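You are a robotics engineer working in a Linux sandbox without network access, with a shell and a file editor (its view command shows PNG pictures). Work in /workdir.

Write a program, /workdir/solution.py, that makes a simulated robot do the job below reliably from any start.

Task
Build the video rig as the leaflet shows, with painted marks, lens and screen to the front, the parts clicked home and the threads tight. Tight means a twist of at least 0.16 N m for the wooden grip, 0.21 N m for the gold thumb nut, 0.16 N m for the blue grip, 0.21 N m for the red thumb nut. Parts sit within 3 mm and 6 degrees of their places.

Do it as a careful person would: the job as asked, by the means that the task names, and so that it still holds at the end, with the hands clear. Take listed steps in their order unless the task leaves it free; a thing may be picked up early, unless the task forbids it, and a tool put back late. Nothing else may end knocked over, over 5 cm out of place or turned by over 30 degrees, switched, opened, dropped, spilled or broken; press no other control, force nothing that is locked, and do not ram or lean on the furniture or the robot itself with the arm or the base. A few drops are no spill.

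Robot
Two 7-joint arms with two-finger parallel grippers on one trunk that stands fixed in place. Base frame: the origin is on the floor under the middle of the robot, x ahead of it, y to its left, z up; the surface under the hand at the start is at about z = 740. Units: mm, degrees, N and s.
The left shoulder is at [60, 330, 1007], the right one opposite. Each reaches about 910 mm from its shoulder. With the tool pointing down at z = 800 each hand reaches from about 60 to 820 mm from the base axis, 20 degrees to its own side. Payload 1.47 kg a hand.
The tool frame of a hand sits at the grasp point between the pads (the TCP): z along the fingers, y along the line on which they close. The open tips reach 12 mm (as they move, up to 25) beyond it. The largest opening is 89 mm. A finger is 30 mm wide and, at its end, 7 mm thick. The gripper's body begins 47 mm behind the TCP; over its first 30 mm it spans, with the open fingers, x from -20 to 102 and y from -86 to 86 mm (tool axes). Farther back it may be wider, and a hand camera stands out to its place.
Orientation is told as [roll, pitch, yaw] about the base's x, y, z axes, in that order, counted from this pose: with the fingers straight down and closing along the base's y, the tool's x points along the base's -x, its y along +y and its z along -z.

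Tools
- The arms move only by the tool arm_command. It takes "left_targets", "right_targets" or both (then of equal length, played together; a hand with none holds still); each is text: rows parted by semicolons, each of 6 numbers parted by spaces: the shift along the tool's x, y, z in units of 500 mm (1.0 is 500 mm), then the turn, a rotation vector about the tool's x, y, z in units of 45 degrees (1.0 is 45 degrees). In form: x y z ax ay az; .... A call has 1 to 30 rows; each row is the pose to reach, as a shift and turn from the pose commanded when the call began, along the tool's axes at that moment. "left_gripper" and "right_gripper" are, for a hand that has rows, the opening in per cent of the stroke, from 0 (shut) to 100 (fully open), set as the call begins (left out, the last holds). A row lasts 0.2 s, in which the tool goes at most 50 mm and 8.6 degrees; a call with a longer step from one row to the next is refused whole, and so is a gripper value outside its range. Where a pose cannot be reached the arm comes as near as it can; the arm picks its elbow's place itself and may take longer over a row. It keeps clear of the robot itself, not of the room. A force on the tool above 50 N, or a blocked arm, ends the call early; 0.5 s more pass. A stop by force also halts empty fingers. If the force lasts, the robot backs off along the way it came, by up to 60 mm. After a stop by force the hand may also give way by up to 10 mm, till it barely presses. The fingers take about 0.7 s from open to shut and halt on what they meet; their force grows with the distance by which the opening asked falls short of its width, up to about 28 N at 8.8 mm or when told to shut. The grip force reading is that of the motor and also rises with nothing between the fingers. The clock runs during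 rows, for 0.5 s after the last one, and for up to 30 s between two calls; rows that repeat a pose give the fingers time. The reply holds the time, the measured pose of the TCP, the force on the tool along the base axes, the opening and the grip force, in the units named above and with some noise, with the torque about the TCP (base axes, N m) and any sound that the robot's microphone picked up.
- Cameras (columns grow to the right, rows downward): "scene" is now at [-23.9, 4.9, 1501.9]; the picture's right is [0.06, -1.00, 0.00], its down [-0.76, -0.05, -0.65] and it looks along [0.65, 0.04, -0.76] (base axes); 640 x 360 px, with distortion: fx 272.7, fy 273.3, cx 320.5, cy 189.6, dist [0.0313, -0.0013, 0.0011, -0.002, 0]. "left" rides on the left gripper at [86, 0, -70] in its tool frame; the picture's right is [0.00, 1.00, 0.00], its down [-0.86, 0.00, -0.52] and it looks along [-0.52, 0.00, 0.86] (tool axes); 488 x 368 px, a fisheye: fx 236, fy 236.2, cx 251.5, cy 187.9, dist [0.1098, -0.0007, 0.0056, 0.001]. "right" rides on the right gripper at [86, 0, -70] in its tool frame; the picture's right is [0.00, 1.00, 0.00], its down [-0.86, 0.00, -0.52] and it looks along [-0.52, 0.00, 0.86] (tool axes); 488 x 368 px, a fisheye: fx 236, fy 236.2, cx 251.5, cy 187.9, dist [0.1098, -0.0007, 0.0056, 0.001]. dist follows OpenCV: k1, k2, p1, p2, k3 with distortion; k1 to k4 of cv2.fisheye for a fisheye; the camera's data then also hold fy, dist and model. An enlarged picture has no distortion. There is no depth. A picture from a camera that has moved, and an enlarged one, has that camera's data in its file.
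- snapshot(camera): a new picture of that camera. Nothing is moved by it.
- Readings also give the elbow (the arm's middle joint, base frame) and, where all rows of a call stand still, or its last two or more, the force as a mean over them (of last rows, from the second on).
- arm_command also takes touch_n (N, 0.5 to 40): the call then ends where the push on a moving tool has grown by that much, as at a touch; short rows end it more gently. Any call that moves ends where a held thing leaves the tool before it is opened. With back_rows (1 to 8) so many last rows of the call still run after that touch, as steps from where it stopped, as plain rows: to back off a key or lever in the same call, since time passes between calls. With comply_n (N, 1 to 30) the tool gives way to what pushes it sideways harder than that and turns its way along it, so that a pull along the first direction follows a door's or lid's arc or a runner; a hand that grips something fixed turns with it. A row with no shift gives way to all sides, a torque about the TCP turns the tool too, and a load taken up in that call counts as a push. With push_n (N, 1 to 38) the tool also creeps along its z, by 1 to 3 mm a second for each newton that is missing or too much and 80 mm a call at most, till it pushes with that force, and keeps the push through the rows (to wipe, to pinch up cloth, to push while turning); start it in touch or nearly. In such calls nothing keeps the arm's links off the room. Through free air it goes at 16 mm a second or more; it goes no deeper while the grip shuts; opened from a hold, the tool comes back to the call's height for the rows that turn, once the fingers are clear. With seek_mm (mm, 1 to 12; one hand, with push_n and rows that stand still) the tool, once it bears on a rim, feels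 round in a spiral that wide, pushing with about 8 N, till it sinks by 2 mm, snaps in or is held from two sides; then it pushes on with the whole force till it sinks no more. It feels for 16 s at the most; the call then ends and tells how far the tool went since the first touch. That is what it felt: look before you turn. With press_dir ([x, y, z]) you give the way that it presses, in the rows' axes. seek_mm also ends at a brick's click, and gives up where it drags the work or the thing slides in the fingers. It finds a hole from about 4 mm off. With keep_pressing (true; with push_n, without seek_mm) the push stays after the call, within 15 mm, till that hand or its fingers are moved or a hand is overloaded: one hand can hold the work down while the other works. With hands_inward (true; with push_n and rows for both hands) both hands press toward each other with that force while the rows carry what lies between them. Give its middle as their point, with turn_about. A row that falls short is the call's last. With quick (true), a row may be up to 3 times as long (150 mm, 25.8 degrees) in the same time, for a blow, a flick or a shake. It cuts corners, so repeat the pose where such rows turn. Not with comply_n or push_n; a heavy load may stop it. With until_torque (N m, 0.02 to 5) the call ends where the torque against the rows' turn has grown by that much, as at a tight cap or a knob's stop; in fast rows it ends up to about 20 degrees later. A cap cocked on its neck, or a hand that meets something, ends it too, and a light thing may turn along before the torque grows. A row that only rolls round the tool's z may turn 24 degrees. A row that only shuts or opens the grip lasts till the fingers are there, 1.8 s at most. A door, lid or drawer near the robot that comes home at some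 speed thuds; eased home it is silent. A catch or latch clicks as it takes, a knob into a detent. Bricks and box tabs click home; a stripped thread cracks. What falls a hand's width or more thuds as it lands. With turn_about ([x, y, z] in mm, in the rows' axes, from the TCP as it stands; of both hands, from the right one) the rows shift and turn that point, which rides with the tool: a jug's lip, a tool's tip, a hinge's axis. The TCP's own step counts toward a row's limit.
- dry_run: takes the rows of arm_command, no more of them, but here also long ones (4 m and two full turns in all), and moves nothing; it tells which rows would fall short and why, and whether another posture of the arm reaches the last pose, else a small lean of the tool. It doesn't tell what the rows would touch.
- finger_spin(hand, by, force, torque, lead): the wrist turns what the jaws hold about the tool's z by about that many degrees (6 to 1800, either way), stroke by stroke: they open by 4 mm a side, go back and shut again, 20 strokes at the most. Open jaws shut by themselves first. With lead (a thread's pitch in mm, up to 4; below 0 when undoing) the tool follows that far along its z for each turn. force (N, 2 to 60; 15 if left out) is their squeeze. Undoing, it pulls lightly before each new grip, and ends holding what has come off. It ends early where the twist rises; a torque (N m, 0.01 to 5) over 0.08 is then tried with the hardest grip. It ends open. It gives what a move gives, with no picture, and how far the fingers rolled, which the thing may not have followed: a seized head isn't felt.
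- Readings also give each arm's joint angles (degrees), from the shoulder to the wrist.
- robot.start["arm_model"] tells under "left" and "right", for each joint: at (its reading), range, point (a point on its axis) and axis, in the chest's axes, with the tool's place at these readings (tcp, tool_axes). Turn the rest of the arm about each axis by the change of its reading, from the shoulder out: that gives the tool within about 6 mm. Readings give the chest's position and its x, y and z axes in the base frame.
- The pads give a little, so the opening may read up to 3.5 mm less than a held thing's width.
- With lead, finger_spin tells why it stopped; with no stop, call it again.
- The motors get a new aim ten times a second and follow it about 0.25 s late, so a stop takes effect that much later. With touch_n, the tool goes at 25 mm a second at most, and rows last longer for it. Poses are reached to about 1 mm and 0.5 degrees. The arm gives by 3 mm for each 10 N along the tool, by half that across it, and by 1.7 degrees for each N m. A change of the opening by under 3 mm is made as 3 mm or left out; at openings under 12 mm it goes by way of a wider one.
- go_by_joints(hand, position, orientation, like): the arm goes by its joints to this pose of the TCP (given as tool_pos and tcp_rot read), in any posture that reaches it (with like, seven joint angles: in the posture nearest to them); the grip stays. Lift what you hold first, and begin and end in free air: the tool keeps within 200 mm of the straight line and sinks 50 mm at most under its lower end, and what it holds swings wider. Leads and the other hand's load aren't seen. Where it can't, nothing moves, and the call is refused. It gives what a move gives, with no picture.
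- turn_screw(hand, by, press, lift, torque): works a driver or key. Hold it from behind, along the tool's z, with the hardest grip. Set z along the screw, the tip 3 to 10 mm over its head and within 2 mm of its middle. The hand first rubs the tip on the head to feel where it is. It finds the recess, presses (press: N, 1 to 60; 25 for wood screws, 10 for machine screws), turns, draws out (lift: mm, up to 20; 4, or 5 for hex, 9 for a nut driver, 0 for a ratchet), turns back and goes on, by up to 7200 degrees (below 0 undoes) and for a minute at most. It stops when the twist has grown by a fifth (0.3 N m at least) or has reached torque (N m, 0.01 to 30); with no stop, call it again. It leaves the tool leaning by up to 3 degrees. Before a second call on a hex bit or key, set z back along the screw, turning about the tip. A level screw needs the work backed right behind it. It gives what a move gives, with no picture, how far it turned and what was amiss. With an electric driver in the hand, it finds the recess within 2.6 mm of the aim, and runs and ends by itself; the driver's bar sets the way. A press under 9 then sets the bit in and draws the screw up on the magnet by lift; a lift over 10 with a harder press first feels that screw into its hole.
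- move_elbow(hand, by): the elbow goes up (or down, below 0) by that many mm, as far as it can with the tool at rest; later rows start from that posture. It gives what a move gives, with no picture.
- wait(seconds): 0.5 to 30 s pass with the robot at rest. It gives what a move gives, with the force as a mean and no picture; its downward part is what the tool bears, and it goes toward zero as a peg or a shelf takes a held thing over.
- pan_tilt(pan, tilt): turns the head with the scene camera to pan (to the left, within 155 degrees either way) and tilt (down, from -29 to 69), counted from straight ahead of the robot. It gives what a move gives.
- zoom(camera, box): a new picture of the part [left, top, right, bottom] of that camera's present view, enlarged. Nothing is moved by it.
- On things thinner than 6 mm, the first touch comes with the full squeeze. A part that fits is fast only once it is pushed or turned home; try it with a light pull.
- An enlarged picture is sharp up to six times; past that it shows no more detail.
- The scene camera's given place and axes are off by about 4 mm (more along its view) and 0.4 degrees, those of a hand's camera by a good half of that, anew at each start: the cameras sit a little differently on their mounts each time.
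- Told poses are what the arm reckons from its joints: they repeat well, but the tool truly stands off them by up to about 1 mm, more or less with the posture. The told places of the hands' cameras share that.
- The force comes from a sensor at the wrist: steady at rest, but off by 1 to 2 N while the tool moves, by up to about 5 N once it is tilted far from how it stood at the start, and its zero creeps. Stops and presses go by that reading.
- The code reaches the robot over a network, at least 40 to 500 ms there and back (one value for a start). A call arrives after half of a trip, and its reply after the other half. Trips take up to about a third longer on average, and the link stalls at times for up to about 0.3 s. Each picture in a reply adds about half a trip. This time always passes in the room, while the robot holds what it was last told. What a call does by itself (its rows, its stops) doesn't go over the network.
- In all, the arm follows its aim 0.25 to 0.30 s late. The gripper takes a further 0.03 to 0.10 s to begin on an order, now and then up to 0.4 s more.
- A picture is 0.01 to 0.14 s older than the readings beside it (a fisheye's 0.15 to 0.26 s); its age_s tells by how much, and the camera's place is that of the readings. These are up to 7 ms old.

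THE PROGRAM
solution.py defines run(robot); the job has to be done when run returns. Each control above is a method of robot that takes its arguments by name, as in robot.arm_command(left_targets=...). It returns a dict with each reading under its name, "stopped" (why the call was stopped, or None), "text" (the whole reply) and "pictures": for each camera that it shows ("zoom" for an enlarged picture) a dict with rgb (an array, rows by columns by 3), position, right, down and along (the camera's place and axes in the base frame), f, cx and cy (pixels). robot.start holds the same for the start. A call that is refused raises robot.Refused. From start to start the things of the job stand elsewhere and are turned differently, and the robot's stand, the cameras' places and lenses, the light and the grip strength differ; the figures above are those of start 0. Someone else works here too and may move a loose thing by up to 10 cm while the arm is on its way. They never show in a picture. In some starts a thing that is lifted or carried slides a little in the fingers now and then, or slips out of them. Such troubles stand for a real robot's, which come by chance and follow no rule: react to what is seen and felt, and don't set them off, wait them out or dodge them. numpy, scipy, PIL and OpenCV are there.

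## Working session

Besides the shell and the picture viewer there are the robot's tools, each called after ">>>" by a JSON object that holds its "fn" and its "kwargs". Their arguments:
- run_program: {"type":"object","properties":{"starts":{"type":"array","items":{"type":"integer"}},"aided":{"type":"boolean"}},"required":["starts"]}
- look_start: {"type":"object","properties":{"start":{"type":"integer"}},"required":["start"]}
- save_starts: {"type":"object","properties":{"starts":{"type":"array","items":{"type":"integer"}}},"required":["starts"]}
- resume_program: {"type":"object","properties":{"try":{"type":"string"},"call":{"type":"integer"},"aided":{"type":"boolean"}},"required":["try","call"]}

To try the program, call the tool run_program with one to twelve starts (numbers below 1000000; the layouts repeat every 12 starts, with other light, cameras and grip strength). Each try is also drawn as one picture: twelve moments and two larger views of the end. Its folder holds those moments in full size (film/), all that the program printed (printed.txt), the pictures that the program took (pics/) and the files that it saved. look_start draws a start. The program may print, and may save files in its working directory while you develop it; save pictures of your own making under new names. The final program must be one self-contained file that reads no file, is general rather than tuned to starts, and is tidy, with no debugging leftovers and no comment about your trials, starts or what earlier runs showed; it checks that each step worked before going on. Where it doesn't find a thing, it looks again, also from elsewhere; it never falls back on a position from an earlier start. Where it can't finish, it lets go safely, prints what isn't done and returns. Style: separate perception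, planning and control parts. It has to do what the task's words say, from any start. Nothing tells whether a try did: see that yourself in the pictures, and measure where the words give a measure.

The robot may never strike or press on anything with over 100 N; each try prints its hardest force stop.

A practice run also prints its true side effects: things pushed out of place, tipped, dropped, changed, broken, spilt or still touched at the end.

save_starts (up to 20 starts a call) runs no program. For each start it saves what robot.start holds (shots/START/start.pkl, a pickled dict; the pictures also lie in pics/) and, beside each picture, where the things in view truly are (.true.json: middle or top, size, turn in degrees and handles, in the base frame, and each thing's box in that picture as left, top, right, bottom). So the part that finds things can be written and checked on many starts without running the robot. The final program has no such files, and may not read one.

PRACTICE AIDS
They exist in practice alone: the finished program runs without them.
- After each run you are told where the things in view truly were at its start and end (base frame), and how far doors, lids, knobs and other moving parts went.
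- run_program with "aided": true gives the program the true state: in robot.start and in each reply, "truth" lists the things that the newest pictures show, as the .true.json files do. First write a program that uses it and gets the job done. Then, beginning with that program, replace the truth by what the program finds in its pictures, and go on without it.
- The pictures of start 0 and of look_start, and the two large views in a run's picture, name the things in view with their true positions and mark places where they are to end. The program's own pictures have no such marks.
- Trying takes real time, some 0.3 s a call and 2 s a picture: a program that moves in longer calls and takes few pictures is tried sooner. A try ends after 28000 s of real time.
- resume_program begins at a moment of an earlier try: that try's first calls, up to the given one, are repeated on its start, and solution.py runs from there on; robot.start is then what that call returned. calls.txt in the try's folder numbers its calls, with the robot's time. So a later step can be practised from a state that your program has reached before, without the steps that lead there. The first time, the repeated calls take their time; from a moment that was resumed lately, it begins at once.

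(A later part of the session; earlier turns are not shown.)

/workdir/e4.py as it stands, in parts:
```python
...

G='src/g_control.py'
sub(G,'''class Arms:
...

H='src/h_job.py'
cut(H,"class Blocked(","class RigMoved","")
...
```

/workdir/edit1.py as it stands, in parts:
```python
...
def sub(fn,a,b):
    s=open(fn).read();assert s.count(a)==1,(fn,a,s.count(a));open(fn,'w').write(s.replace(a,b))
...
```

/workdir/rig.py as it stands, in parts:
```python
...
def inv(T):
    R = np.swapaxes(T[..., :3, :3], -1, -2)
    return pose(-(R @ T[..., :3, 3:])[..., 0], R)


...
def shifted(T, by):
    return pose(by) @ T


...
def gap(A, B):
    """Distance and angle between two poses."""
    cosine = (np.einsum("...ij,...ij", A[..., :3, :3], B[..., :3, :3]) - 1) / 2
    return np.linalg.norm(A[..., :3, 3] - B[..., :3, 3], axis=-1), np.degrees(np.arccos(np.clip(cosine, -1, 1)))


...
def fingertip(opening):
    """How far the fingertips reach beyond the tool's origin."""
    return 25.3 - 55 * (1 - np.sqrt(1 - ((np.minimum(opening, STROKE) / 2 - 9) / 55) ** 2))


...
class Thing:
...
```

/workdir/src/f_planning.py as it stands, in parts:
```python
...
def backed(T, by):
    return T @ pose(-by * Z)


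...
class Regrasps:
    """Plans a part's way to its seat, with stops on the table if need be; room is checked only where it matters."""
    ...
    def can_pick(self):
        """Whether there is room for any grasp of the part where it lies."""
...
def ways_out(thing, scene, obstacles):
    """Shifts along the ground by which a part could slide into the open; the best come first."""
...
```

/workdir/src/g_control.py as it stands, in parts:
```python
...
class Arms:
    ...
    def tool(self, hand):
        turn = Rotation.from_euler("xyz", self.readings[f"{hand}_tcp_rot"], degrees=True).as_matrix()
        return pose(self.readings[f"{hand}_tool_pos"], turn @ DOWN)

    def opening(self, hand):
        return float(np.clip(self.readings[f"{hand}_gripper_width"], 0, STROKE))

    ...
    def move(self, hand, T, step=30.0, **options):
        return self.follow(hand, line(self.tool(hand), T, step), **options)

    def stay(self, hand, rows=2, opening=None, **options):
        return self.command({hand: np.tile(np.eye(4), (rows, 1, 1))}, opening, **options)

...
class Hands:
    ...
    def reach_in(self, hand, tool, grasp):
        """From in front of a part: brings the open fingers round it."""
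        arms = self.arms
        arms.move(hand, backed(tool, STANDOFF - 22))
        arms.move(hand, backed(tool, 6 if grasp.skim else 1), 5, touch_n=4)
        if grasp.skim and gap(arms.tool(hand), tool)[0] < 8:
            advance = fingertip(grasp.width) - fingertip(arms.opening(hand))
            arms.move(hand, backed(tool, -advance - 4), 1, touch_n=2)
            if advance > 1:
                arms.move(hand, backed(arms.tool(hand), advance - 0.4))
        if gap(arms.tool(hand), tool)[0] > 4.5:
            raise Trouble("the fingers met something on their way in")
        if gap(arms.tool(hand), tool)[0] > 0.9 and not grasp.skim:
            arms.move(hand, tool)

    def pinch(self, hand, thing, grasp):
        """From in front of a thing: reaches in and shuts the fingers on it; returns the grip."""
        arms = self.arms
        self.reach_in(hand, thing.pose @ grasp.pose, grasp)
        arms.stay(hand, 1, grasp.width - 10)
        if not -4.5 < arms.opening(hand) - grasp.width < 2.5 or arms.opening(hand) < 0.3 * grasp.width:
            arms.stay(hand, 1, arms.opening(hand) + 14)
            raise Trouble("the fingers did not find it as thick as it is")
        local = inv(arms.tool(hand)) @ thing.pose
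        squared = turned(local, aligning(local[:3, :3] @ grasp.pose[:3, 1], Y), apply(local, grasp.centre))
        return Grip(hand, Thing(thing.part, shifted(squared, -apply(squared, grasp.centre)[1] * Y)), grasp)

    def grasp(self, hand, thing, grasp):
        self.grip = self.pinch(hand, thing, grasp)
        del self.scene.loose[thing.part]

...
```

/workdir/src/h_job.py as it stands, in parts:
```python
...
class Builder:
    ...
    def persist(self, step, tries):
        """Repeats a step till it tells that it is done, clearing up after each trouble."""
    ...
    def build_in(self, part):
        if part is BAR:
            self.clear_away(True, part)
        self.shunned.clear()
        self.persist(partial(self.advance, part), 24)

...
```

```bash
cd /workdir && sed -n 400,745p src/f_planning.py
```

```text
    return [T for poses in found.values() for T in poses]


@dataclass
class Transfer:
    """One grasp, and the poses of the part from which and to which it leads."""
    hand: str
    grasp: np.record
    spread: float
    source: np.ndarray
    target: np.ndarray
    final: bool
    cost: float
    onward: "Transfer" = None   # set if the other hand takes the part over in the air


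def cheapest_chain(costs, least_stops):
    """From costs by site, hand and grasp (site 0 is the start, 1 the seat, the others are stops on the table):
    the site, hand and grasp at each picking up and putting down, and the sum."""
    onward, values = [costs[1]], []
    for _ in range(3 if len(costs) > 2 else 0):
        values.append((costs[2:] + onward[-1]).min((1, 2)))
        onward.append((costs[2:] + values[-1][:, None, None]).min(0) + REGRASP_COST)
    totals = [(costs[0] + cost).min() if stops >= least_stops else np.inf for stops, cost in enumerate(onward)]
    chain, site = [], 0
    for stops in range(np.argmin(totals), -1, -1) if np.isfinite(min(totals)) else ():
        hold = np.unravel_index(np.argmin(costs[site] + onward[stops]), costs[1].shape)
        chain.append((site, *hold))
        site = 2 + np.argmin(costs[(slice(2, None), *hold)] + values[stops - 1]) if stops else 1
        chain.append((site, *hold))
    return chain, min(totals)


class Regrasps:
    """Plans a part's way to its seat, with stops on the table if need be; room is checked only where it matters."""

    def __init__(self, thing, scene, shunned=(), spread=11.0):
        self.part, self.scene, self.shunned, self.spread = thing.part, scene, shunned, spread
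        self.grasps, later = grasps_of(self.part), scene.ahead(self.part)
        self.sites = [thing.pose, later.seat(self.part)]
        self.costs = [hold_costs(self.part, thing.pose, self.grasps, scene.ground.height(thing.middle, 30)),
                      seat_costs(self.part, self.sites[1], self.grasps)]
        self.obstacles, self.at_seat = scene.obstacles(self.part), later.obstacles(self.part)
        self.checked = set()

    def check(self, site, spin, h, index):
        """Adds the cost of the room there, for this grasp and for those that differ from it only by a shift."""
        part, grasps, hand = self.part, self.grasps, HANDS[h]
        obstacles = (self.at_seat if site == 1 else self.obstacles).near(self.sites[site][:3, 3], 330)
        alike = (grasps.width == grasps.width[index]) & (gap(grasps.pose, grasps.pose[index])[1] < 1)
        for i in np.nonzero(alike & np.isfinite(self.costs[site][spin, h]))[0]:
            tool = self.sites[site] @ part.spins[spin] @ grasps.pose[i]
            cost = (seat_cost(obstacles, hand, tool, grasps[i], part) if site == 1
                    else table_cost(obstacles, hand, tool, grasps[i], self.spread))
            failures = sum(other == hand and np.less(gap(tool, T), (10, 20)).all() for other, T in self.shunned)
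            self.costs[site][spin, h, i] += cost + 2 * failures
            self.checked.add((site, spin, h, i))

    def can_pick(self):
        """Whether there is room for any grasp of the part where it lies."""
        costs = self.costs[0]
        for flat in np.argsort(costs, axis=None)[:min(np.isfinite(costs).sum(), 1500)]:
            hold = np.unravel_index(flat, costs.shape)
            if (0, *hold) not in self.checked:
                self.check(0, *hold)
            if np.isfinite(costs[hold]):
                return True
        return False

    def cheapest(self, costs, least, least_stops):
        chain, total = cheapest_chain(least, least_stops)
        return [(site, costs[site][:, h, index].argmin(), h, index) for site, h, index in chain], total

    def search(self, least_stops):
        """The first transfer of the cheapest chain in which there is room for every hold, or None."""
        least = np.array([cost.min(0) for cost in self.costs])
        for _ in range(200):
            holds, total = self.cheapest(self.costs, least, least_stops)
            if self.checked.issuperset(holds):
                break
            for hold in holds:
                if hold not in self.checked:
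                    self.check(*hold)
                    least[hold[0]] = self.costs[hold[0]].min(0)
        else:
            sure = [np.full_like(cost, np.inf) for cost in self.costs]
            for site, *hold in self.checked:
                sure[site][tuple(hold)] = self.costs[site][tuple(hold)]
            holds, total = self.cheapest(sure, np.array([cost.min(0) for cost in sure]), least_stops)
        return self.transfer(*holds[:2], total) if holds else None

    def transfer(self, first, second, cost):
        source, target = (self.sites[site] @ self.part.spins[spin] for site, spin, _, _ in (first, second))
        return Transfer(HANDS[first[2]], self.grasps[first[3]], self.spread, source, target, second[0] == 1, cost)

    def first_transfer(self, aside=False):
        """The next transfer, or None. With aside, the part is first put down somewhere else."""
        best = None if aside else self.search(0)
        here = self.sites[0][:3, 3]
        near = [here, 410 * X, 470 * X + np.sign(here[1]) * 280 * Y]
        wide = [np.array([x, y]) for x in (370, 560) for y in (-420, -250, 250, 420)]
        for places, good_enough in (near, REGRASP_COST + 2 + self.costs[1].min()), (wide, 14 + self.costs[1].min()):
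            if best and best.cost < good_enough:
                break
            self.add_stops(places)
            best = self.search(int(aside)) or best
        return best

    def add_stops(self, places, faces=None):
        for T in rests(self.part, self.scene, places, faces):
            self.sites.append(T)
            self.costs.append(hold_costs(self.part, T, self.grasps, self.scene.ground.height(T[:3, 3])))


def hands_apart(first, first_width, second, second_width):
    """How far two hands in these poses stay from each other while they open a little."""
    gaps = []
    for A, own, B, other in (first, first_width, second, second_width), (second, second_width, first, first_width):
        points = apply((inv(A) @ B).astype(np.float32), hand_points(round(other + 3)))
        gaps.append(box_gaps(points[points[:, 2] < 45], *swept_boxes(own, 11.0)))
    return min(gaps)


def meeting(hand, given, taken):
    """The cost, and the pose in the air, at which a part held in one grasp is best taken in another by the other hand."""
    down, side = unit(given[:3, 2] + taken[:3, 2]), unit(given[:3, 2] - taken[:3, 2])
    level = Rotation.align_vectors([-Z, -SIDE[hand] * Y], [down, side])[0].as_matrix()
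    yaw, pitch, roll = np.array(list(itertools.product(range(-45, 46, 15), (-20, 0), (-12, 0, 12))), float).T
    R = rot(np.outer(yaw, Z)) @ rot(np.outer(pitch, Y)) @ rot(np.outer(roll, X)) @ level
    poses = pose([450, 0, 940] - R @ taken[:3, 3], R)
    costs = (yaw / 45) ** 2
    for either, tools in (hand, poses @ given), (OTHER[hand], poses @ taken):
        costs = np.where(reaches(either, backed(tools, STANDOFF)), costs + posture_costs(either, tools, 60.0), np.inf)
    return costs.min(), poses[costs.argmin()]


def spun(grasp, spin):
    """The same grasp on another one of a part's like sides."""
    return np.array([(spin @ grasp.pose, grasp.width, grasp.cost, apply(spin, grasp.centre), grasp.skim)], GRASP).view(np.recarray)[0]


def crossing(poses, other):
    """Whether two hands could hold a part in these grasps at once, as far as their directions tell."""
    return np.abs(angle(poses[..., :3, 2], other[:3, 2]) - 112) < 42


class Handovers(Regrasps):
    """The same for a way whose last leg begins in the air, where one hand takes the part from the other."""

    def __init__(self, thing, scene, shunned=(), spread=11.0):
        super().__init__(thing, scene, shunned, spread)
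        part, seat, costs = self.part, self.sites[1], self.costs[1]
        for flat in np.argsort(costs, axis=None)[:400]:
            hold = np.unravel_index(flat, costs.shape)
            if np.isfinite(costs[hold]) and (1, *hold) not in self.checked:
                super().check(1, *hold)
        self.last_legs = [[], []]       # by the hand that gives
        for cost, spin, h, index in sorted((float(costs[hold[1:]]), *hold[1:]) for hold in self.checked):
            for side in part.spins[::max(1, part.turns // 4)] if cost < np.inf and len(self.last_legs[1 - h]) < 40 else ():
                target = seat @ part.spins[spin] @ inv(side)
                self.last_legs[1 - h].append(Transfer(HANDS[h], spun(self.grasps[index], side), 11.0, None, target, True, cost))
        self.costs[1], self.checked, self.meetings = np.full((1, 2, len(self.grasps)), np.inf, np.float32), set(), {}
        for h, legs in enumerate(self.last_legs):
            for leg in legs[::-1]:
                self.costs[1][0, h, crossing(self.grasps.pose, leg.grasp.pose)] = HANDOVER_COST + leg.cost

    def check(self, site, spin, h, index):
        if site != 1:
            return super().check(site, spin, h, index)
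        grasp, self.costs[1][0, h, index] = self.grasps[index], np.inf
        self.checked.add((1, 0, h, index))
        for leg in self.last_legs[h]:
            taken = leg.grasp
            if crossing(grasp.pose, taken.pose) and hands_apart(grasp.pose, grasp.width, taken.pose, taken.width) > 3.5:
                extra, T = meeting(HANDS[h], grasp.pose, taken.pose)
                if extra < np.inf:
                    self.costs[1][0, h, index] = HANDOVER_COST + leg.cost + extra
                    self.meetings[h, index] = replace(leg, source=T)
                    break

    def transfer(self, first, second, cost):
        transfer = super().transfer(first, second, cost)
        if not transfer.final:
            return transfer
        onward = self.meetings[first[2:]]
        return replace(transfer, target=onward.source, final=False, onward=onward)


def tumbled(part, downs):
    """The part's own directions that point down once it has come to rest, if it is let go with these down."""
    points = part.shape.vertices - part.bulk[0]
    for _ in range(160):
        lowest_points = points[(downs @ points.T).argmax(-1)]
        downs = unit(downs - 0.015 * unit(lowest_points - downs * np.sum(lowest_points * downs, -1, keepdims=True)))
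    return downs


def come_to_rest(thing, ground):
    """The pose in which a part will lie that has been let go on the ground."""
    turn = aligning(thing.pose[:3, :3] @ tumbled(thing.part, -thing.pose[2, :3]), -Z)
    return ground.settled(thing.part, turned(thing.pose, turn * (np.linalg.norm(turn) > 12), thing.middle))


class Tumbles(Regrasps):
    """The last resort for a part that can be picked up, but not brought to its seat: it is put down so that it tips over."""

    def __init__(self, thing, scene, shunned=(), spread=11.0):
        super().__init__(thing, scene, shunned, spread)
        self.costs[1] = np.zeros((1, 2, len(self.grasps)), np.float32)
        self.checked = set(itertools.product([1], [0], range(2), range(len(self.grasps))))

    def first_transfer(self, aside=False):
        part, here, downs = self.part, self.sites[0], sphere(30)
        ends = tumbled(part, downs)
        other = angle(ends[:, None], part.spins[:, :3, :3] @ -here[2, :3]).min(1) > 30
        upright = angle(ends, -Z) < 10
        choices = [[-here[2, :3]]] if aside else [downs[other & upright & (angle(downs, -Z) < 50)], downs[other]]
        for faces in choices if aside or here[2, 2] < 0.98 else ():
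            if len(faces):
                self.add_stops([here[:3, 3], 470 * X + np.sign(here[1, 3]) * 280 * Y], list(faces))
                transfer = self.search(1)
                if transfer:
                    return transfer
        return None


def plan_transfer(thing, scene, shunned, aside):
    """The next transfer of a loose part: by way of the table if that will do, else by way of the other hand."""
    for kind, spread in itertools.product((Regrasps, Handovers, Tumbles), (11.0, 6.0)):
        planner = kind(thing, scene, shunned, spread)
        transfer = planner.first_transfer(aside) if planner.can_pick() else None
        if transfer:
            return transfer
    raise Blocked("no grasp is free")


def neighbours(thing, scene):
    """The loose things close to this one: first those whose removal frees the most grasps."""
    part, tree = thing.part, cKDTree(thing.skin[:, :2])
    grasps = grasps_of(part)
    holds = np.argwhere(np.isfinite(hold_costs(part, thing.pose, grasps, scene.ground.level)))
    rated = []
    for other in scene.loose.values():
        distance = tree.query(other.skin[::5, :2])[0].min()
        if other is not thing and distance < 80 and len(holds):
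            alone = Obstacles(scene.ground, [other.skin])
            rooms = [alone.room(HANDS[h], thing.pose @ part.spins[spin] @ grasps.pose[i], grasps.width[i], 11.0)
                     for spin, h, i in thinned(holds, 60)]
            rated.append((np.mean(np.less(rooms, 1.5)) - distance / 1000, other))
    return [other for share, other in sorted(rated, key=lambda pair: -pair[0]) if share > 0]


def on_tool_axis(grip):
    """Whether a held part would turn on the spot when the wrist rolls."""
    return np.linalg.norm(grip.load.pose[:2, 3]) < 2.2 + grip.load.pose[2, 3] / 40 and lean(grip.load.pose) < 4


def rest_cost(grip, T, obstacles):
    """What it costs to put a held part down in this pose."""
    tool = T @ inv(grip.load.pose)
    if not (reaches(grip.hand, tool, 8, 157) and reaches(grip.hand, shifted(tool, 15 * Z), 2, 157)):
        return np.inf
    return (lean(tool) / 45) ** 2 + table_cost(obstacles, grip.hand, tool, grip.grasp, 11.0)


def fits_there(grip, T, scene):
    return np.isfinite(rest_cost(grip, T, scene.obstacles()))


def easiest_rest(grip, held, scene):
    """Where to put down a held part that cannot go where it was meant to; at worst, it is set down as it hangs."""
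    part, obstacles = held.part, scene.obstacles()
    for faces in None, [-held.pose[2, :3]]:
        places = rests(part, scene, (held.middle, shoulder(grip.hand) * [7, 0.6, 0]), faces)
        poses = [T @ spin for T in places for spin in part.spins[::max(1, part.turns // 8)]]
        poses.sort(key=lambda T: gap(T, held.pose)[0] / 4 + gap(T, held.pose)[1] + 2 * lean(T @ inv(grip.load.pose)))
        for T in poses:
            if np.isfinite(rest_cost(grip, T, obstacles)):
                return T
    raise Trouble("there is no place to put it down")


def pressing_poses(thing, point, frame, hands, tilts):
    """Hands, and poses in which their shut fingertips touch a point on top of a thing; the best come first."""
    options, own = [], Obstacles(None, [thing.skin])
    for hand, yaw, tilt, aside in itertools.product(hands, range(0, 360, 15), tilts, (0, 5, -5, 10, -10)):
        R = frame @ rot(yaw * Z) @ DOWN @ rot(tilt * X)
        tool = pose(point - R @ [aside, 6.5 * np.sign(-R[2, 1]) * bool(tilt), fingertip(0)], R)
        slack, roll, _ = posture(hand, shifted(tool, 12 * Z))
        if reaches(hand, shifted(tool, 12 * Z), 8):
            cost = (2 * np.sin(np.radians(yaw)) ** 2 + (tilt / 15) ** 2 + (aside / 8) ** 2 + 6 / slack + 0.4 * (roll / 150) ** 4
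                    + 0.8 * hands.index(hand))
            options.append((cost, hand, tool))
    return ((hand, tool) for _, hand, tool in sorted(options, key=lambda option: option[0])
            if own.room(hand, shifted(tool, 3 * Z), 0.0) > 1.5)


def plan_press(thing, obstacles, hands):
    """The hand and the tool's pose in which shut fingertips touch a part's top where it is pressed home."""
    point = apply(thing.pose, thing.part.press)
    obstacles = obstacles.near(point, 300)
    for hand, tool in pressing_poses(thing, point, thing.pose[:3, :3], hands, (0, 10, -10, 20, -20)):
        if obstacles.room(hand, tool, 0.0) > 1.5:
            return hand, tool
    raise Trouble("there is no room to press it home")


def ways_out(thing, scene, obstacles):
    """Shifts along the ground by which a part could slide into the open; the best come first."""
    skin, rated = thinned(thing.skin, 200), []
    heights = obstacles.points[:, 2]
    tree = cKDTree(obstacles.points[(heights > skin[:, 2].min() + 3) & (heights < skin[:, 2].max() + 40)])
    least = min(tree.query(skin)[0].min(), 3.0) - 1
    for direction in rot(np.outer(range(0, 360, 20), Z)) @ X:
        for length in range(5, 75, 5):
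            there = shifted(thing.pose, length * direction)
            distances = tree.query(skin + length * direction, distance_upper_bound=45)[0].clip(0, 45)
            if distances.min() < least or scene.ground.clearance(thing.part, there) < -3 or there[0, 3] < 320:
                break
            if length >= 20:
                remoteness = min(np.linalg.norm(there[:2, 3] - shoulder(hand)[:2]) for hand in HANDS)
                rated.append((distances.min() + distances.mean() - length / 10 - max(remoteness - 600, 0) / 2, length * direction))
    return [shift for _, shift in sorted(rated, key=lambda pair: -pair[0])]


def plan_drag(thing, scene):
    """A hand, the pose in which its shut fingertips touch the top of a part, and the shift that draws that into the open."""
    skin, mass = thing.skin, apply(thing.pose, thing.part.bulk[0])
    top = skin[np.argmax(skin[:, 2] - 0.4 * np.linalg.norm((skin - mass)[:, :2], axis=1))]
    obstacles = scene.obstacles(thing.part).near(top, 380)
    shifts = ways_out(thing, scene, obstacles)[:60:2]
    for hand, tool in pressing_poses(thing, top, np.eye(3), list(HANDS), (0, 15, -15, 30, -30, 45, -45)):
        if min(obstacles.room(hand, T, 0.0) for T in (tool, backed(tool, 20), backed(tool, 40))) > 1:
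            for shift in shifts:
                if all(reaches(hand, T, 8) and obstacles.room(hand, T, 0.0) > 1 for T in line(tool, shifted(tool, shift), 12)[::-1]):
                    return hand, tool, shift
    raise Blocked("no grasp is free, and it cannot be drawn into the open")


def pushing_pose(hand):
    """The tool's pose, in the base plate's frame, in which shut fingers lie against the plate's front edge."""
    R = rot(-8 * Y) @ rot(180 * Z) @ DOWN
    return pose((PLATE.shape.low[0], 100 * SIDE[hand], 7) - R @ [15, 0, fingertip(0)], R)
```

```bash
cd /workdir && cat > /tmp/e.py <<'EOF'
from edit1 import *
g='src/g_control.py'
sub(g,'''        """From in front of a part: brings the open fingers round it."""
        arms = self.arms
''','''        """From in front of a part: brings the open fingers round it; tells whether they are left pressing on the ground."""
        arms = self.arms
        advance = fingertip(grasp.width) - fingertip(arms.opening(hand))
''')
sub(g,'''            advance = fingertip(grasp.width) - fingertip(arms.opening(hand))
            arms.move(hand, backed(tool, -advance - 4), 1, touch_n=2)
''','''            arms.move(hand, backed(tool, -advance - 4), 1, touch_n=2)
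''')
sub(g,'''        if gap(arms.tool(hand), tool)[0] > 0.9 and not grasp.skim:
            arms.move(hand, tool)
''','''        if grasp.skim and advance <= 1:
            arms.stay(hand, 4, push_n=8)
            return True
        if gap(arms.tool(hand), tool)[0] > 0.9 and not grasp.skim:
            arms.move(hand, tool)
        return False
''')
sub(g,'''        self.reach_in(hand, thing.pose @ grasp.pose, grasp)
        arms.stay(hand, 1, grasp.width - 10)
        if not -4.5''','''        pressing = self.reach_in(hand, thing.pose @ grasp.pose, grasp)
        arms.stay(hand, 1, grasp.width - 10)
        local = inv(arms.tool(hand)) @ thing.pose
        if pressing:
            arms.move(hand, backed(arms.tool(hand), 5))
        if not -4.5''')
sub(g,'''        local = inv(arms.tool(hand)) @ thing.pose
        squared''','''        squared''')
f='src/f_planning.py'
sub(f,'''    shifts = ways_out(thing, scene, obstacles)[:60:2]
''','''    shifts = ways_out(thing, scene, obstacles)[:90:3]
    shifts.sort(key=lambda shift: not Regrasps(Thing(thing.part, shifted(thing.pose, shift)), scene).can_pick())
''')
h='src/h_job.py'
sub(h,"self.persist(partial(self.advance, part), 24)","self.persist(partial(self.advance, part), 40)")
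EOF
PYTHONPATH=. python3 /tmp/e.py && python3 build.py && cat devrun.py | head -150; echo "keep=1" > dev.cfg; cat stub.py
```

```text
3259 lines
"""dev wrapper: logging, checkpoints, overlays. solution.py = `from devrun import run`"""
import sys,os,pickle,time,traceback,types,io
sys.path.insert(0,'/workdir')
import rig
from rig import *
import dd
CFG={};exec(open('/workdir/dev.cfg').read(),CFG)
LOG=open('log.txt','w',buffering=1)
def f1(v):return '('+' '.join('%.1f'%x for x in np.ravel(v))+')'
class St:n=0;t=0;truth={};builder=None;depth=0;short=[];z0=None
def log(*a):print(St.n,*a,file=LOG)
class Proxy:
    def __init__(s,r):s.r=r;s.start=r.start;s.Refused=r.Refused
    def __getattr__(s,name):
        def f(**k):
            try:r=getattr(s.r,name)(**k)
            except s.r.Refused as e:St.n+=1;log('  REFUSED',name,e);raise
            St.n+=1
            for t in r.get('truth',[]) or []:St.truth[t['name']]=t
            if name in('zoom','snapshot'):return r
            if name=='dry_run':
                if 'short' in r['text']:log('  DRY',r['text'][:200],[f1(St.last[h+'_joint angles']) for h in HANDS if h+'_targets' in k])
                return r
            St.last=r
            St.t=r.get('t',St.t)
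            hs=[h for h in HANDS if h+'_targets' in k or k.get('hand')==h]
            o={a:(round(b,1) if isinstance(b,float) else b) for a,b in k.items() if not a.endswith('targets') and a not in('hand','comply_n','position','orientation','like','press_dir')}
            keys=('t:','left_','right_','chest','head ')
            ex=[re.sub(r'stopped in row (\d+).*by as much.*',r'touch\1',x)[:110] for x in r['text'].split('\n') if x and not x.startswith(keys) and 'joints allow' not in x]
            for h in hs:log('  ',h[0],name[:4] if name!='arm_command' else 'r%d'%(k[h+'_targets'].count(';')+1),' '.join('%s=%s'%(a.replace(h+'_',''),b) for a,b in o.items()),f1(r[h+'_tool_pos']) if St.z0 is None else '@'+f1(r[h+'_tool_pos']-St.z0),f1(r[h+'_tcp_rot']),'F',f1(r[h+'_contact_force']),'T'+' '.join('%.2f'%x for x in r[h+'_ft_torque']) if 'push_n' in k or name=='finger_spin' else '','w',r[h+'_gripper_width'],*ex)
            return r
        return f
class Pk(pickle.Pickler):
    def persistent_id(s,o):
        if isinstance(o,Part) and (o.name in PARTS or o is LEAFLET):return o.name
        if isinstance(o,Proxy):return '@robot'
def dump(o,fn):
    with open(fn,'wb') as f:Pk(f).dump(o)
def undump(fn,robot=None):
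    class U(pickle.Unpickler):
        def persistent_load(s,n):return robot if n=='@robot' else PARTS.get(n,LEAFLET)
    return U(open(fn,'rb')).load()
def err(t):
    tr=St.truth.get(dd.NM.get(t.part.name,t.part.name))
    if not tr:return ''
    v=apply(t.pose,t.part.shape.vertices);return 'err'+f1((v.min(0)+v.max(0))/2-tr['centre'])
def desc(t):return '%s %s up%s yaw %.0f %s'%(t.part.name[:6],f1(t.middle),'('+' '.join('%.2f'%x for x in t.pose[2,:3])+')',np.degrees(np.arctan2(-t.pose[0,1],t.pose[1,1])),err(t))
def overlay(tag,pics,things):
    ims=[]
    for p in pics[:4]:
        im=dd.draw(p,things,im=(255*(p.rgb/255.)**.65).astype(np.uint8));im=dd.up(p,im) if p.camera!='scene' else im
        c=np.zeros((488,im.shape[1],3),np.uint8);c[:min(488,im.shape[0])]=im[:488];ims.append(c)
    os.makedirs('ov',exist_ok=True);cv2.imwrite('ov/%04d_%s.jpg'%(St.n,tag),np.hstack(ims)[...,::-1])
def wrap(owner,name,after=None,before=None):
    f=getattr(owner,name)
    def g(*a,**k):
        if before:before(*a,**k)
        t=time.process_time()
        try:r=f(*a,**k)
        except Trouble as e:
            St.z0=None
            if not getattr(e,'told',0):e.told=1;log('TROUBLE in',name,':',e);St.short.append('%d %s:%s'%(St.n,name,str(e)[:60]))
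            raise
        if after:after(r,*a,**k)
        return r
    setattr(owner,name,g)
def _gs(s):return {k:v for k,v in s.__dict__.items() if k!='smooth'}
Picture.__getstate__=_gs
def bare(x):return [bare(y) for y in x] if isinstance(x,list) else Thing(x.part,x.pose) if isinstance(x,Thing) else x
def keep(tag,*o):
    if CFG.get('keep'):
        os.makedirs('k',exist_ok=True)
        dump(bare(list(o))+[St.truth.get(dd.NM.get(o[0].part.name,o[0].part.name))],'k/%04d_%s.pkl'%(St.n,tag))
def a_recheck(r,thing,views,earlier,ground,others):
    pics=[v.picture for v in views]
    log(' recheck',desc(r) if r else 'NONE','moved'+f1(gap(r.pose@r.part.spins@pose(r.part.shape.middle),thing.pose@pose(r.part.shape.middle))[0].min()) +' v%d/%d'%(len(r.pictures),len(earlier)) if r else '');overlay('look',pics,[r or thing]);keep('look',thing,pics,ground,others,[v.picture for v in earlier])
wrap(rig,'recheck',a_recheck)
def a_facing(r,thing,views,others):
    if thing.part.mark:log(' facing',f1([mark_shown(Thing(thing.part,thing.pose@T),views,others) for T in thing.part.twins]),r[1])
wrap(rig,'facing',a_facing)
def a_inhand(g,thing,tool,views,others):
    a,b=inv(tool)@thing.pose,inv(tool)@g.pose;m=thing.part.shape.middle
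    log(' inhand sup %.2f seen %.0f'%(g.support,g.seen),'d',f1(apply(b,m)-apply(a,m)),f1(rotvec(b[:3,:3]@a[:3,:3].T)),'doubt',f1(g.doubt),err(g.things[0]));overlay('hand',[v.picture for v in views],g.things);keep('hand',thing,tool,[v.picture for v in views],others)
wrap(rig,'fit_in_hand',a_inhand)
def a_rig(r,scene,pics,others):log(' rig',r,f1(scene.rig[PLATE].pose[:3,3]),'%.1f'%rotvec(scene.rig[PLATE].pose[:3,:3])[2],err(scene.rig[PLATE]))
wrap(rig,'fit_rig',a_rig)
def a_pair(r,held,parent,pics,others):
    nom=parent.pose@pose(held.things[0].part.seat);seats=r@held.things[0].part.spins;S=seats[gap(seats,held.pose)[1].argmin()];d=inv(S)@held.pose
    log(' pair seat-nominal',f1((inv(nom)@r)[:3,3]),f1(rotvec((inv(nom)@r)[:3,:3])),'held-seat',f1(held.pose[:3,3]-S[:3,3]),f1(rotvec(held.pose[:3,:3]@S[:3,:3].T)))
    overlay('pair',pics,held.things+[Thing(parent.part,r@inv(pose(held.things[0].part.seat)))])
wrap(rig,'fit_pair',a_pair)
def a_plan(tr,thing,scene,shunned,aside):
    part=thing.part
    a,b=tr.source@tr.grasp.pose,tr.target@tr.grasp.pose
    log('PLAN',part.name,tr.hand,'xyz'[np.abs(tr.grasp.pose[:3,1]).argmax()],tr.grasp.width,'lean %.0f/%.0f'%(lean(a),lean(b)),'final' if tr.final else 'HANDOVER' if tr.onward else 'aside '*aside+'to '+f1(tr.target[:3,3]),'cost %.1f'%tr.cost,'centre',f1(tr.grasp.centre))
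wrap(rig,'plan_transfer',a_plan)
def b_insert(s,seat,rise,offs):St.z0=(seat@inv(s.grip.load.pose))[:3,3];log(' insert rise',rise,'tool at seat',f1(St.z0))
def a_insert(r,s,seat,rise,offs):St.z0=None;log(' inserted',r,'clicks',s.arms.clicks,'height %.1f'%s.height(seat))
wrap(Hands,'insert',a_insert,b_insert)
def a_seat(g,thing,seat,views,others):
    log(' atseat',thing.part.name,'sup %.2f col %.2f'%(g.support,colours_shown(g.things[0],views,others)) if g else 'NONE',err(g.things[0]) if g else '',St.truth.get(dd.NM.get(thing.part.name,thing.part.name),{}).get('foot_top_z'));keep('seat',thing,seat,[v.picture for v in views],others)
    if not g:overlay('seat',[v.picture for v in views],[thing])
wrap(rig,'fit_at_seat',a_seat)
wrap(Builder,'look_at_seat',lambda r,s,hand,part:log(' INSPECT',part.name,'fast',part in s.fast,f1(misfit(s.scene.loose[part],r))))
wrap(Hands,'press_home',lambda r,*a:log(' pressed %.1f'%r,'clicks',a[0].arms.clicks),lambda s,h,tool,f:log(' press at',f1(tool[:3,3])))
for o,ns in((Hands,'go take set_down screw_on engage take_over'),(Builder,'search find_rig aim put_in put_down pick_up recover persist get_rid secure hand_over audit')):
    for n in ns.split():wrap(o,n)
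wrap(rig,'colour_areas',lambda r,t,v,o:sys._getframe(2).f_code.co_name=='audit' and log(' audit',t.part.name,f1(r)))
wrap(rig,'plan_drag',lambda r,t,sc:log('PLAN drag',t.part.name,r[0],'lean %.0f'%lean(r[1]),f1(r[2])))
RNG=np.random.default_rng(CFG.get('seed',0));St.drops={}
_follow=Arms.follow
def follow(s,hand,poses,opening=None,rehearse=False,**o):
    g=St.builder and St.builder.hands.grip
    if rehearse and g and g.hand==hand and len(poses)>3:
        i=KIT.index(g.load.part);p=CFG.get('drop',{}).get(i,0)
        if St.drops.get(i,0)<CFG.get('most',1) and RNG.random()<p:
            St.drops[i]=St.drops.get(i,0)+1;k=RNG.integers(0,len(poses)-2)
            if k:_follow(s,hand,poses[:k],None,True)
            log('TROUBLE forced drop',g.load.part.name,f1(St.builder.hands.held().middle))
            _follow(s,hand,poses[k:],g.grasp.width+5);return s.stay(hand,1,g.grasp.width-10)
    return _follow(s,hand,poses,opening,rehearse,**o)
Arms.follow=follow
class Stop(BaseException):pass
Arms.pressing=0.0
def check(tag):
    if tag in CFG.get('cks',('s','00','03','05','06','09','11','14','16','17','20')):dump((St.builder,St.n),'ck_%s.pkl'%tag)
    0;log('CHECKPOINT',tag,'t %.0f cpu %.0f'%(St.t,time.process_time()))
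    if tag==CFG.get('until'):raise Stop()
def run(robot):
    px=Proxy(robot);t0=time.time();globals()['RNG']=np.random.default_rng([CFG.get('seed',0),int(robot.start['left_tool_pos'][0]*10)])
    try:
        if CFG.get('resume') and robot.start.get('t',1)!=0:
            b,St.n=undump(CFG['resume'],px);St.builder=b
            for k,v in Builder(b.arms,b.eyes,b.scene).__dict__.items():b.__dict__.setdefault(k,v)
            b.scene.__dict__.setdefault('lost',{})
        else:
            arms=Arms(px);eyes=Eyes(arms);St.builder=b=Builder(arms,eyes,Survey(arms,eyes).first_look())
            for t in b.scene.things():log('  found',desc(t))
            check('s')
        if 'script' in CFG:CFG['script'](b,globals())
        else:
            if len(b.scene.rig)==1:b.clear_away(False);b.persist(b.draw_plate_near,4)
            for i,part in enumerate(KIT):
                if part in b.scene.rig or PARTS[part.parent] not in b.scene.rig or i in CFG.get('skip',()):continue
                if part is BAR and not(KIT[9] in b.scene.rig and KIT[10] in b.scene.rig):continue
                check('%02d'%i);log('=====',part.name)
                try:b.build_in(part)
                except Trouble as e:
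                    log('FAILED',part.name,e);St.short.append('FAILED '+part.name)
                    if b.hands.grip:raise
import sys; sys.path.insert(0,'/workdir')
from devrun import run
```

```bash
cd /workdir && sed -n 150,200p devrun.py; cp stub.py solution.py; cat lg.sh
```

```text
                    if b.hands.grip:raise
            check('20')
            if len(b.scene.rig)>20:log('===== audit');b.build()
            log('HOME',b.finish(),f1(gap(b.scene.rig[PLATE].pose,b.home)))
    except Stop:pass
    except Exception:log(traceback.format_exc());print(traceback.format_exc()[-500:])
    print('built',len(St.builder.scene.rig)-1 if St.builder else None,'calls',St.n,'real %.0f'%(time.time()-t0),'; '.join(x for x in St.short if not x[0].isdigit()),'troubles',sum(x[0].isdigit() for x in St.short))
def true(b,*names,tag=None):
    p=b.eyes.close_up('scene',b.scene.rig[PLATE].middle+60*Z,170)
    for n in names:
        t=St.truth.get(dd.NM.get(n,n));log('TRUE',n,t and {k:v for k,v in t.items() if k not in('name','box')})
    if tag:overlay(tag,[p],[])
#!/bin/bash
# lg.sh RUN : the story of a run, without moves
grep -E "PLAN|TROUBLE|=====|FAILED|INSPECT|DRY|REFUSED|HOME|inserted|pressed|NONE|Error" runs/$1/log.txt | cut -c1-${2:-130} | uniq -f1 -c | sed 's/^ *1 //;s/^ *//'
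```

>>> {"fn": "run_program", "kwargs": {"starts": [24,25,26,27], "aided": true}}

```text
start 24: the program ran to its end; ended at 2655 s after 1171 calls; force stops 0; side effects: none; picture: runs/028_start24/film.png
truly, at the start (base frame, mm): rig base plate middle [695.0, 30.0, 760.0], turned -90.0 degrees; yellow filter middle [780.0, 380.0, 794.0], turned -90.0 degrees; purple filter middle [780.0, 270.0, 794.0], turned -90.0 degrees; lens hood middle [486.0, 397.0, 786.0], turned 67.0 degrees; top bar middle [525.0, 30.0, 759.0], turned -90.0 degrees; white diffuser middle [780.0, -345.0, 779.0], turned -90.0 degrees; release plate middle [600.0, 200.0, 758.0], turned -90.0 degrees; white camera middle [670.0, 255.0, 791.0], turned -90.0 degrees; orange battery middle [601.0, 404.0, 755.0], turned 99.0 degrees; memory card middle [540.0, 280.0, 764.0], turned -90.0 degrees; bubble level middle [404.0, 264.0, 751.0], turned 101.0 degrees; filter holder middle [717.0, 389.0, 774.0], turned -86.0 degrees; wooden grip middle [780.0, -140.0, 821.0], turned -90.0 degrees; gold thumb nut middle [634.0, -222.0, 755.0], turned 169.0 degrees; blue grip middle [705.0, -140.0, 821.0], turned -90.0 degrees; red thumb nut middle [421.0, -131.0, 747.0], turned -100.0 degrees
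truly, at the end (base frame, mm): rig base plate middle [690.0, 31.0, 760.0], turned -90.0 degrees; yellow filter middle [639.0, 31.0, 815.0], turned -90.0 degrees; purple filter middle [658.0, 31.0, 815.0], turned -90.0 degrees; lens hood middle [604.0, 31.0, 812.0], turned -90.0 degrees; top bar middle [735.0, 30.0, 898.0], turned -91.0 degrees; white diffuser middle [718.0, 30.0, 949.0], turned -90.0 degrees; release plate middle [735.0, 31.0, 771.0], turned -90.0 degrees; white camera middle [715.0, 31.0, 818.0], turned -91.0 degrees; orange battery middle [739.0, 68.0, 833.0], turned 89.0 degrees; memory card middle [738.0, -7.0, 837.0], turned -91.0 degrees; bubble level middle [735.0, 31.0, 867.0], turned 89.0 degrees; filter holder middle [641.0, 31.0, 800.0], turned -90.0 degrees; wooden grip middle [735.0, 128.0, 834.0], turned 57.0 degrees; gold thumb nut middle [735.0, 128.0, 904.0], turned -161.0 degrees; blue grip middle [735.0, -66.0, 834.0], turned 18.0 degrees; red thumb nut middle [735.0, -66.0, 904.0], turned -41.0 degrees
built 20 calls 1171 real 2519  troubles 3

start 25: the program ran to its end; ended at 4799 s after 2179 calls; force stops 0; side effects: none; picture: runs/028_start25/film.png
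truly, at the start (base frame, mm): rig base plate middle [695.0, 30.0, 760.0], turned -90.0 degrees; yellow filter middle [780.0, 380.0, 794.0], turned -90.0 degrees; purple filter middle [780.0, 270.0, 794.0], turned -90.0 degrees; lens hood middle [469.0, 364.0, 774.0], turned 67.0 degrees; top bar middle [501.0, 25.0, 759.0], turned 81.0 degrees; white diffuser middle [780.0, -345.0, 779.0], turned -90.0 degrees; release plate middle [600.0, 200.0, 758.0], turned -90.0 degrees; white camera middle [696.0, 268.0, 791.0], turned -90.0 degrees; orange battery middle [508.0, 329.0, 755.0], turned -174.0 degrees; memory card middle [540.0, 280.0, 764.0], turned -90.0 degrees; bubble level middle [597.0, 297.0, 759.0], turned -39.0 degrees; filter holder middle [646.0, 395.0, 774.0], turned -77.0 degrees; wooden grip middle [734.0, -169.0, 763.0], turned 93.0 degrees; gold thumb nut middle [633.0, -221.0, 755.0], turned 176.0 degrees; blue grip middle [708.0, -111.0, 763.0], turned 95.0 degrees; red thumb nut middle [489.0, -258.0, 752.0], turned -10.0 degrees
truly, at the end (base frame, mm): rig base plate middle [594.0, 33.0, 760.0], turned -90.0 degrees; yellow filter middle [543.0, 33.0, 815.0], turned -90.0 degrees; purple filter middle [561.0, 33.0, 815.0], turned -90.0 degrees; lens hood middle [508.0, 33.0, 812.0], turned -90.0 degrees; top bar middle [374.0, -179.0, 751.0], turned -87.0 degrees; white diffuser middle [780.0, -345.0, 779.0], turned -90.0 degrees; release plate middle [639.0, 33.0, 771.0], turned -90.0 degrees; white camera middle [619.0, 33.0, 818.0], turned -90.0 degrees; orange battery middle [643.0, 70.0, 833.0], turned -91.0 degrees; memory card middle [643.0, -5.0, 837.0], turned -91.0 degrees; bubble level middle [639.0, 33.0, 867.0], turned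 -91.0 degrees; filter holder middle [545.0, 33.0, 800.0], turned -90.0 degrees; wooden grip middle [639.0, 130.0, 834.0], turned -136.0 degrees; gold thumb nut middle [633.0, -221.0, 755.0], turned 176.0 degrees; blue grip middle [639.0, -64.0, 834.0], turned -167.0 degrees; red thumb nut middle [487.0, -258.0, 752.0], turned -11.0 degrees
built 11 calls 2179 real 4493 FAILED top bar troubles 45

start 26: the program ran to its end; ended at 2724 s after 1216 calls; force stops 0; side effects: none; picture: runs/028_start26/film.png
truly, at the start (base frame, mm): rig base plate middle [695.0, 30.0, 760.0], turned -90.0 degrees; yellow filter middle [780.0, 380.0, 794.0], turned -90.0 degrees; purple filter middle [780.0, 270.0, 794.0], turned -90.0 degrees; lens hood middle [532.0, 395.0, 791.0], turned -90.0 degrees; top bar middle [410.0, 44.0, 751.0], turned 86.0 degrees; white diffuser middle [780.0, -345.0, 779.0], turned -90.0 degrees; release plate middle [733.0, 358.0, 758.0], turned 66.0 degrees; white camera middle [632.0, 259.0, 791.0], turned 167.0 degrees; orange battery middle [387.0, 413.0, 747.0], turned 102.0 degrees; memory card middle [540.0, 280.0, 764.0], turned -90.0 degrees; bubble level middle [618.0, 406.0, 759.0], turned -96.0 degrees; filter holder middle [698.0, 458.0, 773.0], turned 4.0 degrees; wooden grip middle [746.0, -133.0, 821.0], turned 52.0 degrees; gold thumb nut middle [640.0, -262.0, 755.0], turned 29.0 degrees; blue grip middle [694.0, -120.0, 763.0], turned 111.0 degrees; red thumb nut middle [603.0, -150.0, 755.0], turned -70.0 degrees
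truly, at the end (base frame, mm): rig base plate middle [691.0, 31.0, 760.0], turned -90.0 degrees; yellow filter middle [641.0, 31.0, 815.0], turned -90.0 degrees; purple filter middle [659.0, 31.0, 815.0], turned -90.0 degrees; lens hood middle [605.0, 31.0, 812.0], turned -90.0 degrees; top bar middle [735.0, 30.0, 898.0], turned -90.0 degrees; white diffuser middle [718.0, 30.0, 949.0], turned -90.0 degrees; release plate middle [736.0, 31.0, 771.0], turned -90.0 degrees; white camera middle [716.0, 31.0, 818.0], turned -90.0 degrees; orange battery middle [740.0, 68.0, 833.0], turned 90.0 degrees; memory card middle [740.0, -7.0, 837.0], turned -90.0 degrees; bubble level middle [736.0, 31.0, 867.0], turned -90.0 degrees; filter holder middle [642.0, 31.0, 800.0], turned -90.0 degrees; wooden grip middle [736.0, 128.0, 834.0], turned -100.0 degrees; gold thumb nut middle [736.0, 128.0, 904.0], turned 165.0 degrees; blue grip middle [736.0, -66.0, 834.0], turned -21.0 degrees; red thumb nut middle [736.0, -66.0, 904.0], turned -11.0 degrees
built 20 calls 1216 real 2505  troubles 7

start 27: the program ran to its end; ended at 1953 s after 917 calls; force stops 0; side effects: none; picture: runs/028_start27/film.png
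truly, at the start (base frame, mm): rig base plate middle [695.0, 80.0, 760.0], turned -90.0 degrees; yellow filter middle [780.0, 430.0, 794.0], turned -90.0 degrees; purple filter middle [780.0, 320.0, 794.0], turned -90.0 degrees; lens hood middle [602.0, 467.0, 788.0], turned 114.0 degrees; top bar middle [464.0, 128.0, 756.0], turned 98.0 degrees; white diffuser middle [780.0, -295.0, 779.0], turned -90.0 degrees; release plate middle [600.0, 250.0, 758.0], turned -90.0 degrees; white camera middle [670.0, 305.0, 791.0], turned -90.0 degrees; orange battery middle [567.0, 378.0, 755.0], turned 6.0 degrees; memory card middle [540.0, 330.0, 764.0], turned -90.0 degrees; bubble level middle [395.0, 341.0, 751.0], turned -158.0 degrees; filter holder middle [690.0, 445.0, 787.0], turned -90.0 degrees; wooden grip middle [780.0, -90.0, 821.0], turned -90.0 degrees; gold thumb nut middle [635.0, -85.0, 755.0], turned -90.0 degrees; blue grip middle [705.0, -90.0, 821.0], turned -90.0 degrees; red thumb nut middle [521.0, -133.0, 755.0], turned 23.0 degrees
truly, at the end (base frame, mm): rig base plate middle [689.0, 80.0, 760.0], turned -90.0 degrees; yellow filter middle [638.0, 80.0, 815.0], turned -91.0 degrees; purple filter middle [656.0, 80.0, 815.0], turned -91.0 degrees; lens hood middle [603.0, 81.0, 812.0], turned -91.0 degrees; top bar middle [734.0, 80.0, 898.0], turned -90.0 degrees; white diffuser middle [717.0, 80.0, 949.0], turned -90.0 degrees; release plate middle [734.0, 80.0, 771.0], turned -90.0 degrees; white camera middle [714.0, 80.0, 818.0], turned -92.0 degrees; orange battery middle [739.0, 117.0, 833.0], turned -92.0 degrees; memory card middle [737.0, 42.0, 837.0], turned -92.0 degrees; bubble level middle [734.0, 80.0, 867.0], turned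 179.0 degrees; filter holder middle [640.0, 80.0, 800.0], turned -91.0 degrees; wooden grip middle [734.0, 177.0, 834.0], turned 63.0 degrees; gold thumb nut middle [734.0, 177.0, 904.0], turned 63.0 degrees; blue grip middle [734.0, -17.0, 834.0], turned 15.0 degrees; red thumb nut middle [734.0, -17.0, 904.0], turned 131.0 degrees
built 20 calls 917 real 2006  troubles 1
```

```bash
cd /workdir; for s in 24 26 27; do echo == $s; grep -E "TROUBLE|FAILED|HOME" runs/028_start$s/log.txt | cut -c1-160; done; ./lg.sh 028_start25 | sed -n '/===== top bar/,$p' | head -70
```

```text
== 24
478 TROUBLE in insert : it jams on its way in
687 TROUBLE in take : the fingers did not find it as thick as it is
817 TROUBLE in aim : it cannot be lined up in this grasp
1171 HOME True (5.4 0.2)
== 26
191 TROUBLE in take : it slipped out of the fingers
409 TROUBLE in take : it is caught on something
422 TROUBLE in take : it is caught on something
436 TROUBLE in take : it is caught on something
450 TROUBLE in take : it is caught on something
692 TROUBLE in take : it slipped out of the fingers
953 TROUBLE in go : it slipped out of the fingers
1216 HOME True (4.2 0.0)
== 27
474 TROUBLE in take : the fingers did not find it as thick as it is
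917 HOME True (6.1 0.2)
635 ===== top bar
635 PLAN top bar left y 22.0 lean 60/30 final cost 6.3 centre (-7.3 0.0 20.2)
2 641  recheck NONE 
670 PLAN top bar left y 22.0 lean 60/30 final cost 6.3 centre (-7.3 0.0 20.2)
6 674  recheck NONE 
744 TROUBLE in search : it is nowhere to be seen
4 773  recheck NONE 
806 TROUBLE in search : it is nowhere to be seen
831 PLAN top bar right z 22.5 lean 4/0 to (385.3 -365.6 754.6) cost 10.5 centre (-4.6 0.0 11.2)
847 PLAN top bar right y 22.0 lean 60/30 final cost 7.3 centre (-7.3 0.0 20.2)
3 851  recheck NONE 
881 PLAN top bar right y 22.0 lean 61/30 final cost 7.2 centre (-7.3 0.0 20.2)
6 885  recheck NONE 
943 TROUBLE in search : it is nowhere to be seen
7 970  recheck NONE 
1030 TROUBLE in search : it is nowhere to be seen
13 1053  recheck NONE 
1203 TROUBLE in search : it is nowhere to be seen
4 1228  recheck NONE 
1259 TROUBLE in search : it is nowhere to be seen
4 1286  recheck NONE 
1319 TROUBLE in search : it is nowhere to be seen
11 1344  recheck NONE 
1444 TROUBLE in search : it is nowhere to be seen
4 1471  recheck NONE 
1500 TROUBLE in search : it is nowhere to be seen
4 1527  recheck NONE 
1558 TROUBLE in search : it is nowhere to be seen
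1585 PLAN top bar right z 22.5 lean 2/0 to (385.3 -365.6 754.6) cost 12.2 centre (-4.6 0.0 11.2)
1601 PLAN top bar left y 22.0 lean 60/30 to (395.0 -360.0 740.6) cost 8.9 centre (-7.3 161.0 20.2)
4 1609  recheck NONE 
1673 PLAN top bar left y 22.0 lean 61/30 to (395.0 -360.0 740.6) cost 9.0 centre (-7.3 161.0 20.2)
6 1679  recheck NONE 
1738 TROUBLE in search : it is nowhere to be seen
2 1769  recheck NONE 
1793   DRY right hand would fall short: row 3, 4 (row 3: joint 1 at its end (1 is at the shoulder); short by 9.0 mm and 6.0 degree
1793 TROUBLE in go : the arm cannot go that way
4 1801  recheck NONE 
1832 TROUBLE in search : it is nowhere to be seen
6 1863  recheck NONE 
1950 PLAN top bar right z 22.5 lean 2/0 aside to (404.7 -354.4 754.6) cost 12.2 centre (-4.6 0.0 11.2)
6 1974  recheck NONE 
2034 TROUBLE in search : it is nowhere to be seen
6 2059  recheck NONE 
2153 PLAN top bar right y 22.0 lean 60/30 to (365.0 0.0 740.6) cost 8.8 centre (-7.3 161.0 20.2)
2179 PLAN top bar left x 28.0 lean 0/0 final cost 1.2 centre (0.0 0.0 6.0)
2179 TROUBLE in go : there is no clear way for the hand
2179 PLAN top bar left y 22.0 lean 0/0 final cost 1.2 centre (-0.0 0.0 18.0)
2179 TROUBLE in go : there is no clear way for the hand
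2179 PLAN top bar left x 22.0 lean 0/0 final cost 1.2 centre (0.0 0.0 18.0)
2179 TROUBLE in go : there is no clear way for the hand
2179 PLAN top bar right x 28.0 lean 0/0 final cost 1.3 centre (0.0 0.0 6.0)
2179 TROUBLE in go : there is no clear way for the hand
2179 PLAN top bar right y 22.0 lean 0/0 final cost 1.3 centre (-0.0 0.0 18.0)
2179 TROUBLE in go : there is no clear way for the hand
2179 PLAN top bar right x 22.0 lean 0/0 final cost 1.3 centre (0.0 0.0 18.0)
2179 TROUBLE in go : there is no clear way for the hand
2179 PLAN top bar right x 28.0 lean 0/0 final cost 1.6 centre (0.0 0.0 6.0)
2179 TROUBLE in go : there is no clear way for the hand
2179 PLAN top bar right x 22.0 lean 0/0 final cost 1.6 centre (0.0 0.0 18.0)
2179 TROUBLE in go : there is no clear way for the hand
2179 PLAN top bar left x 28.0 lean 0/0 final cost 1.7 centre (0.0 0.0 6.0)
2179 TROUBLE in go : there is no clear way for the hand
2179 PLAN top bar left x 22.0 lean 0/0 final cost 1.7 centre (0.0 0.0 18.0)
2179 TROUBLE in go : there is no clear way for the hand
2179 PLAN top bar left y 22.0 lean 15/15 final cost 2.4 centre (-0.2 0.0 19.3)
2179 TROUBLE in go : there is no clear way for the hand
2179 PLAN top bar left y 22.0 lean 15/15 final cost 2.4 centre (-4.8 0.0 20.3)
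2179 TROUBLE in go : there is no clear way for the hand
2179 PLAN top bar left x 22.0 lean 15/15 final cost 2.4 centre (0.0 4.8 20.3)
```

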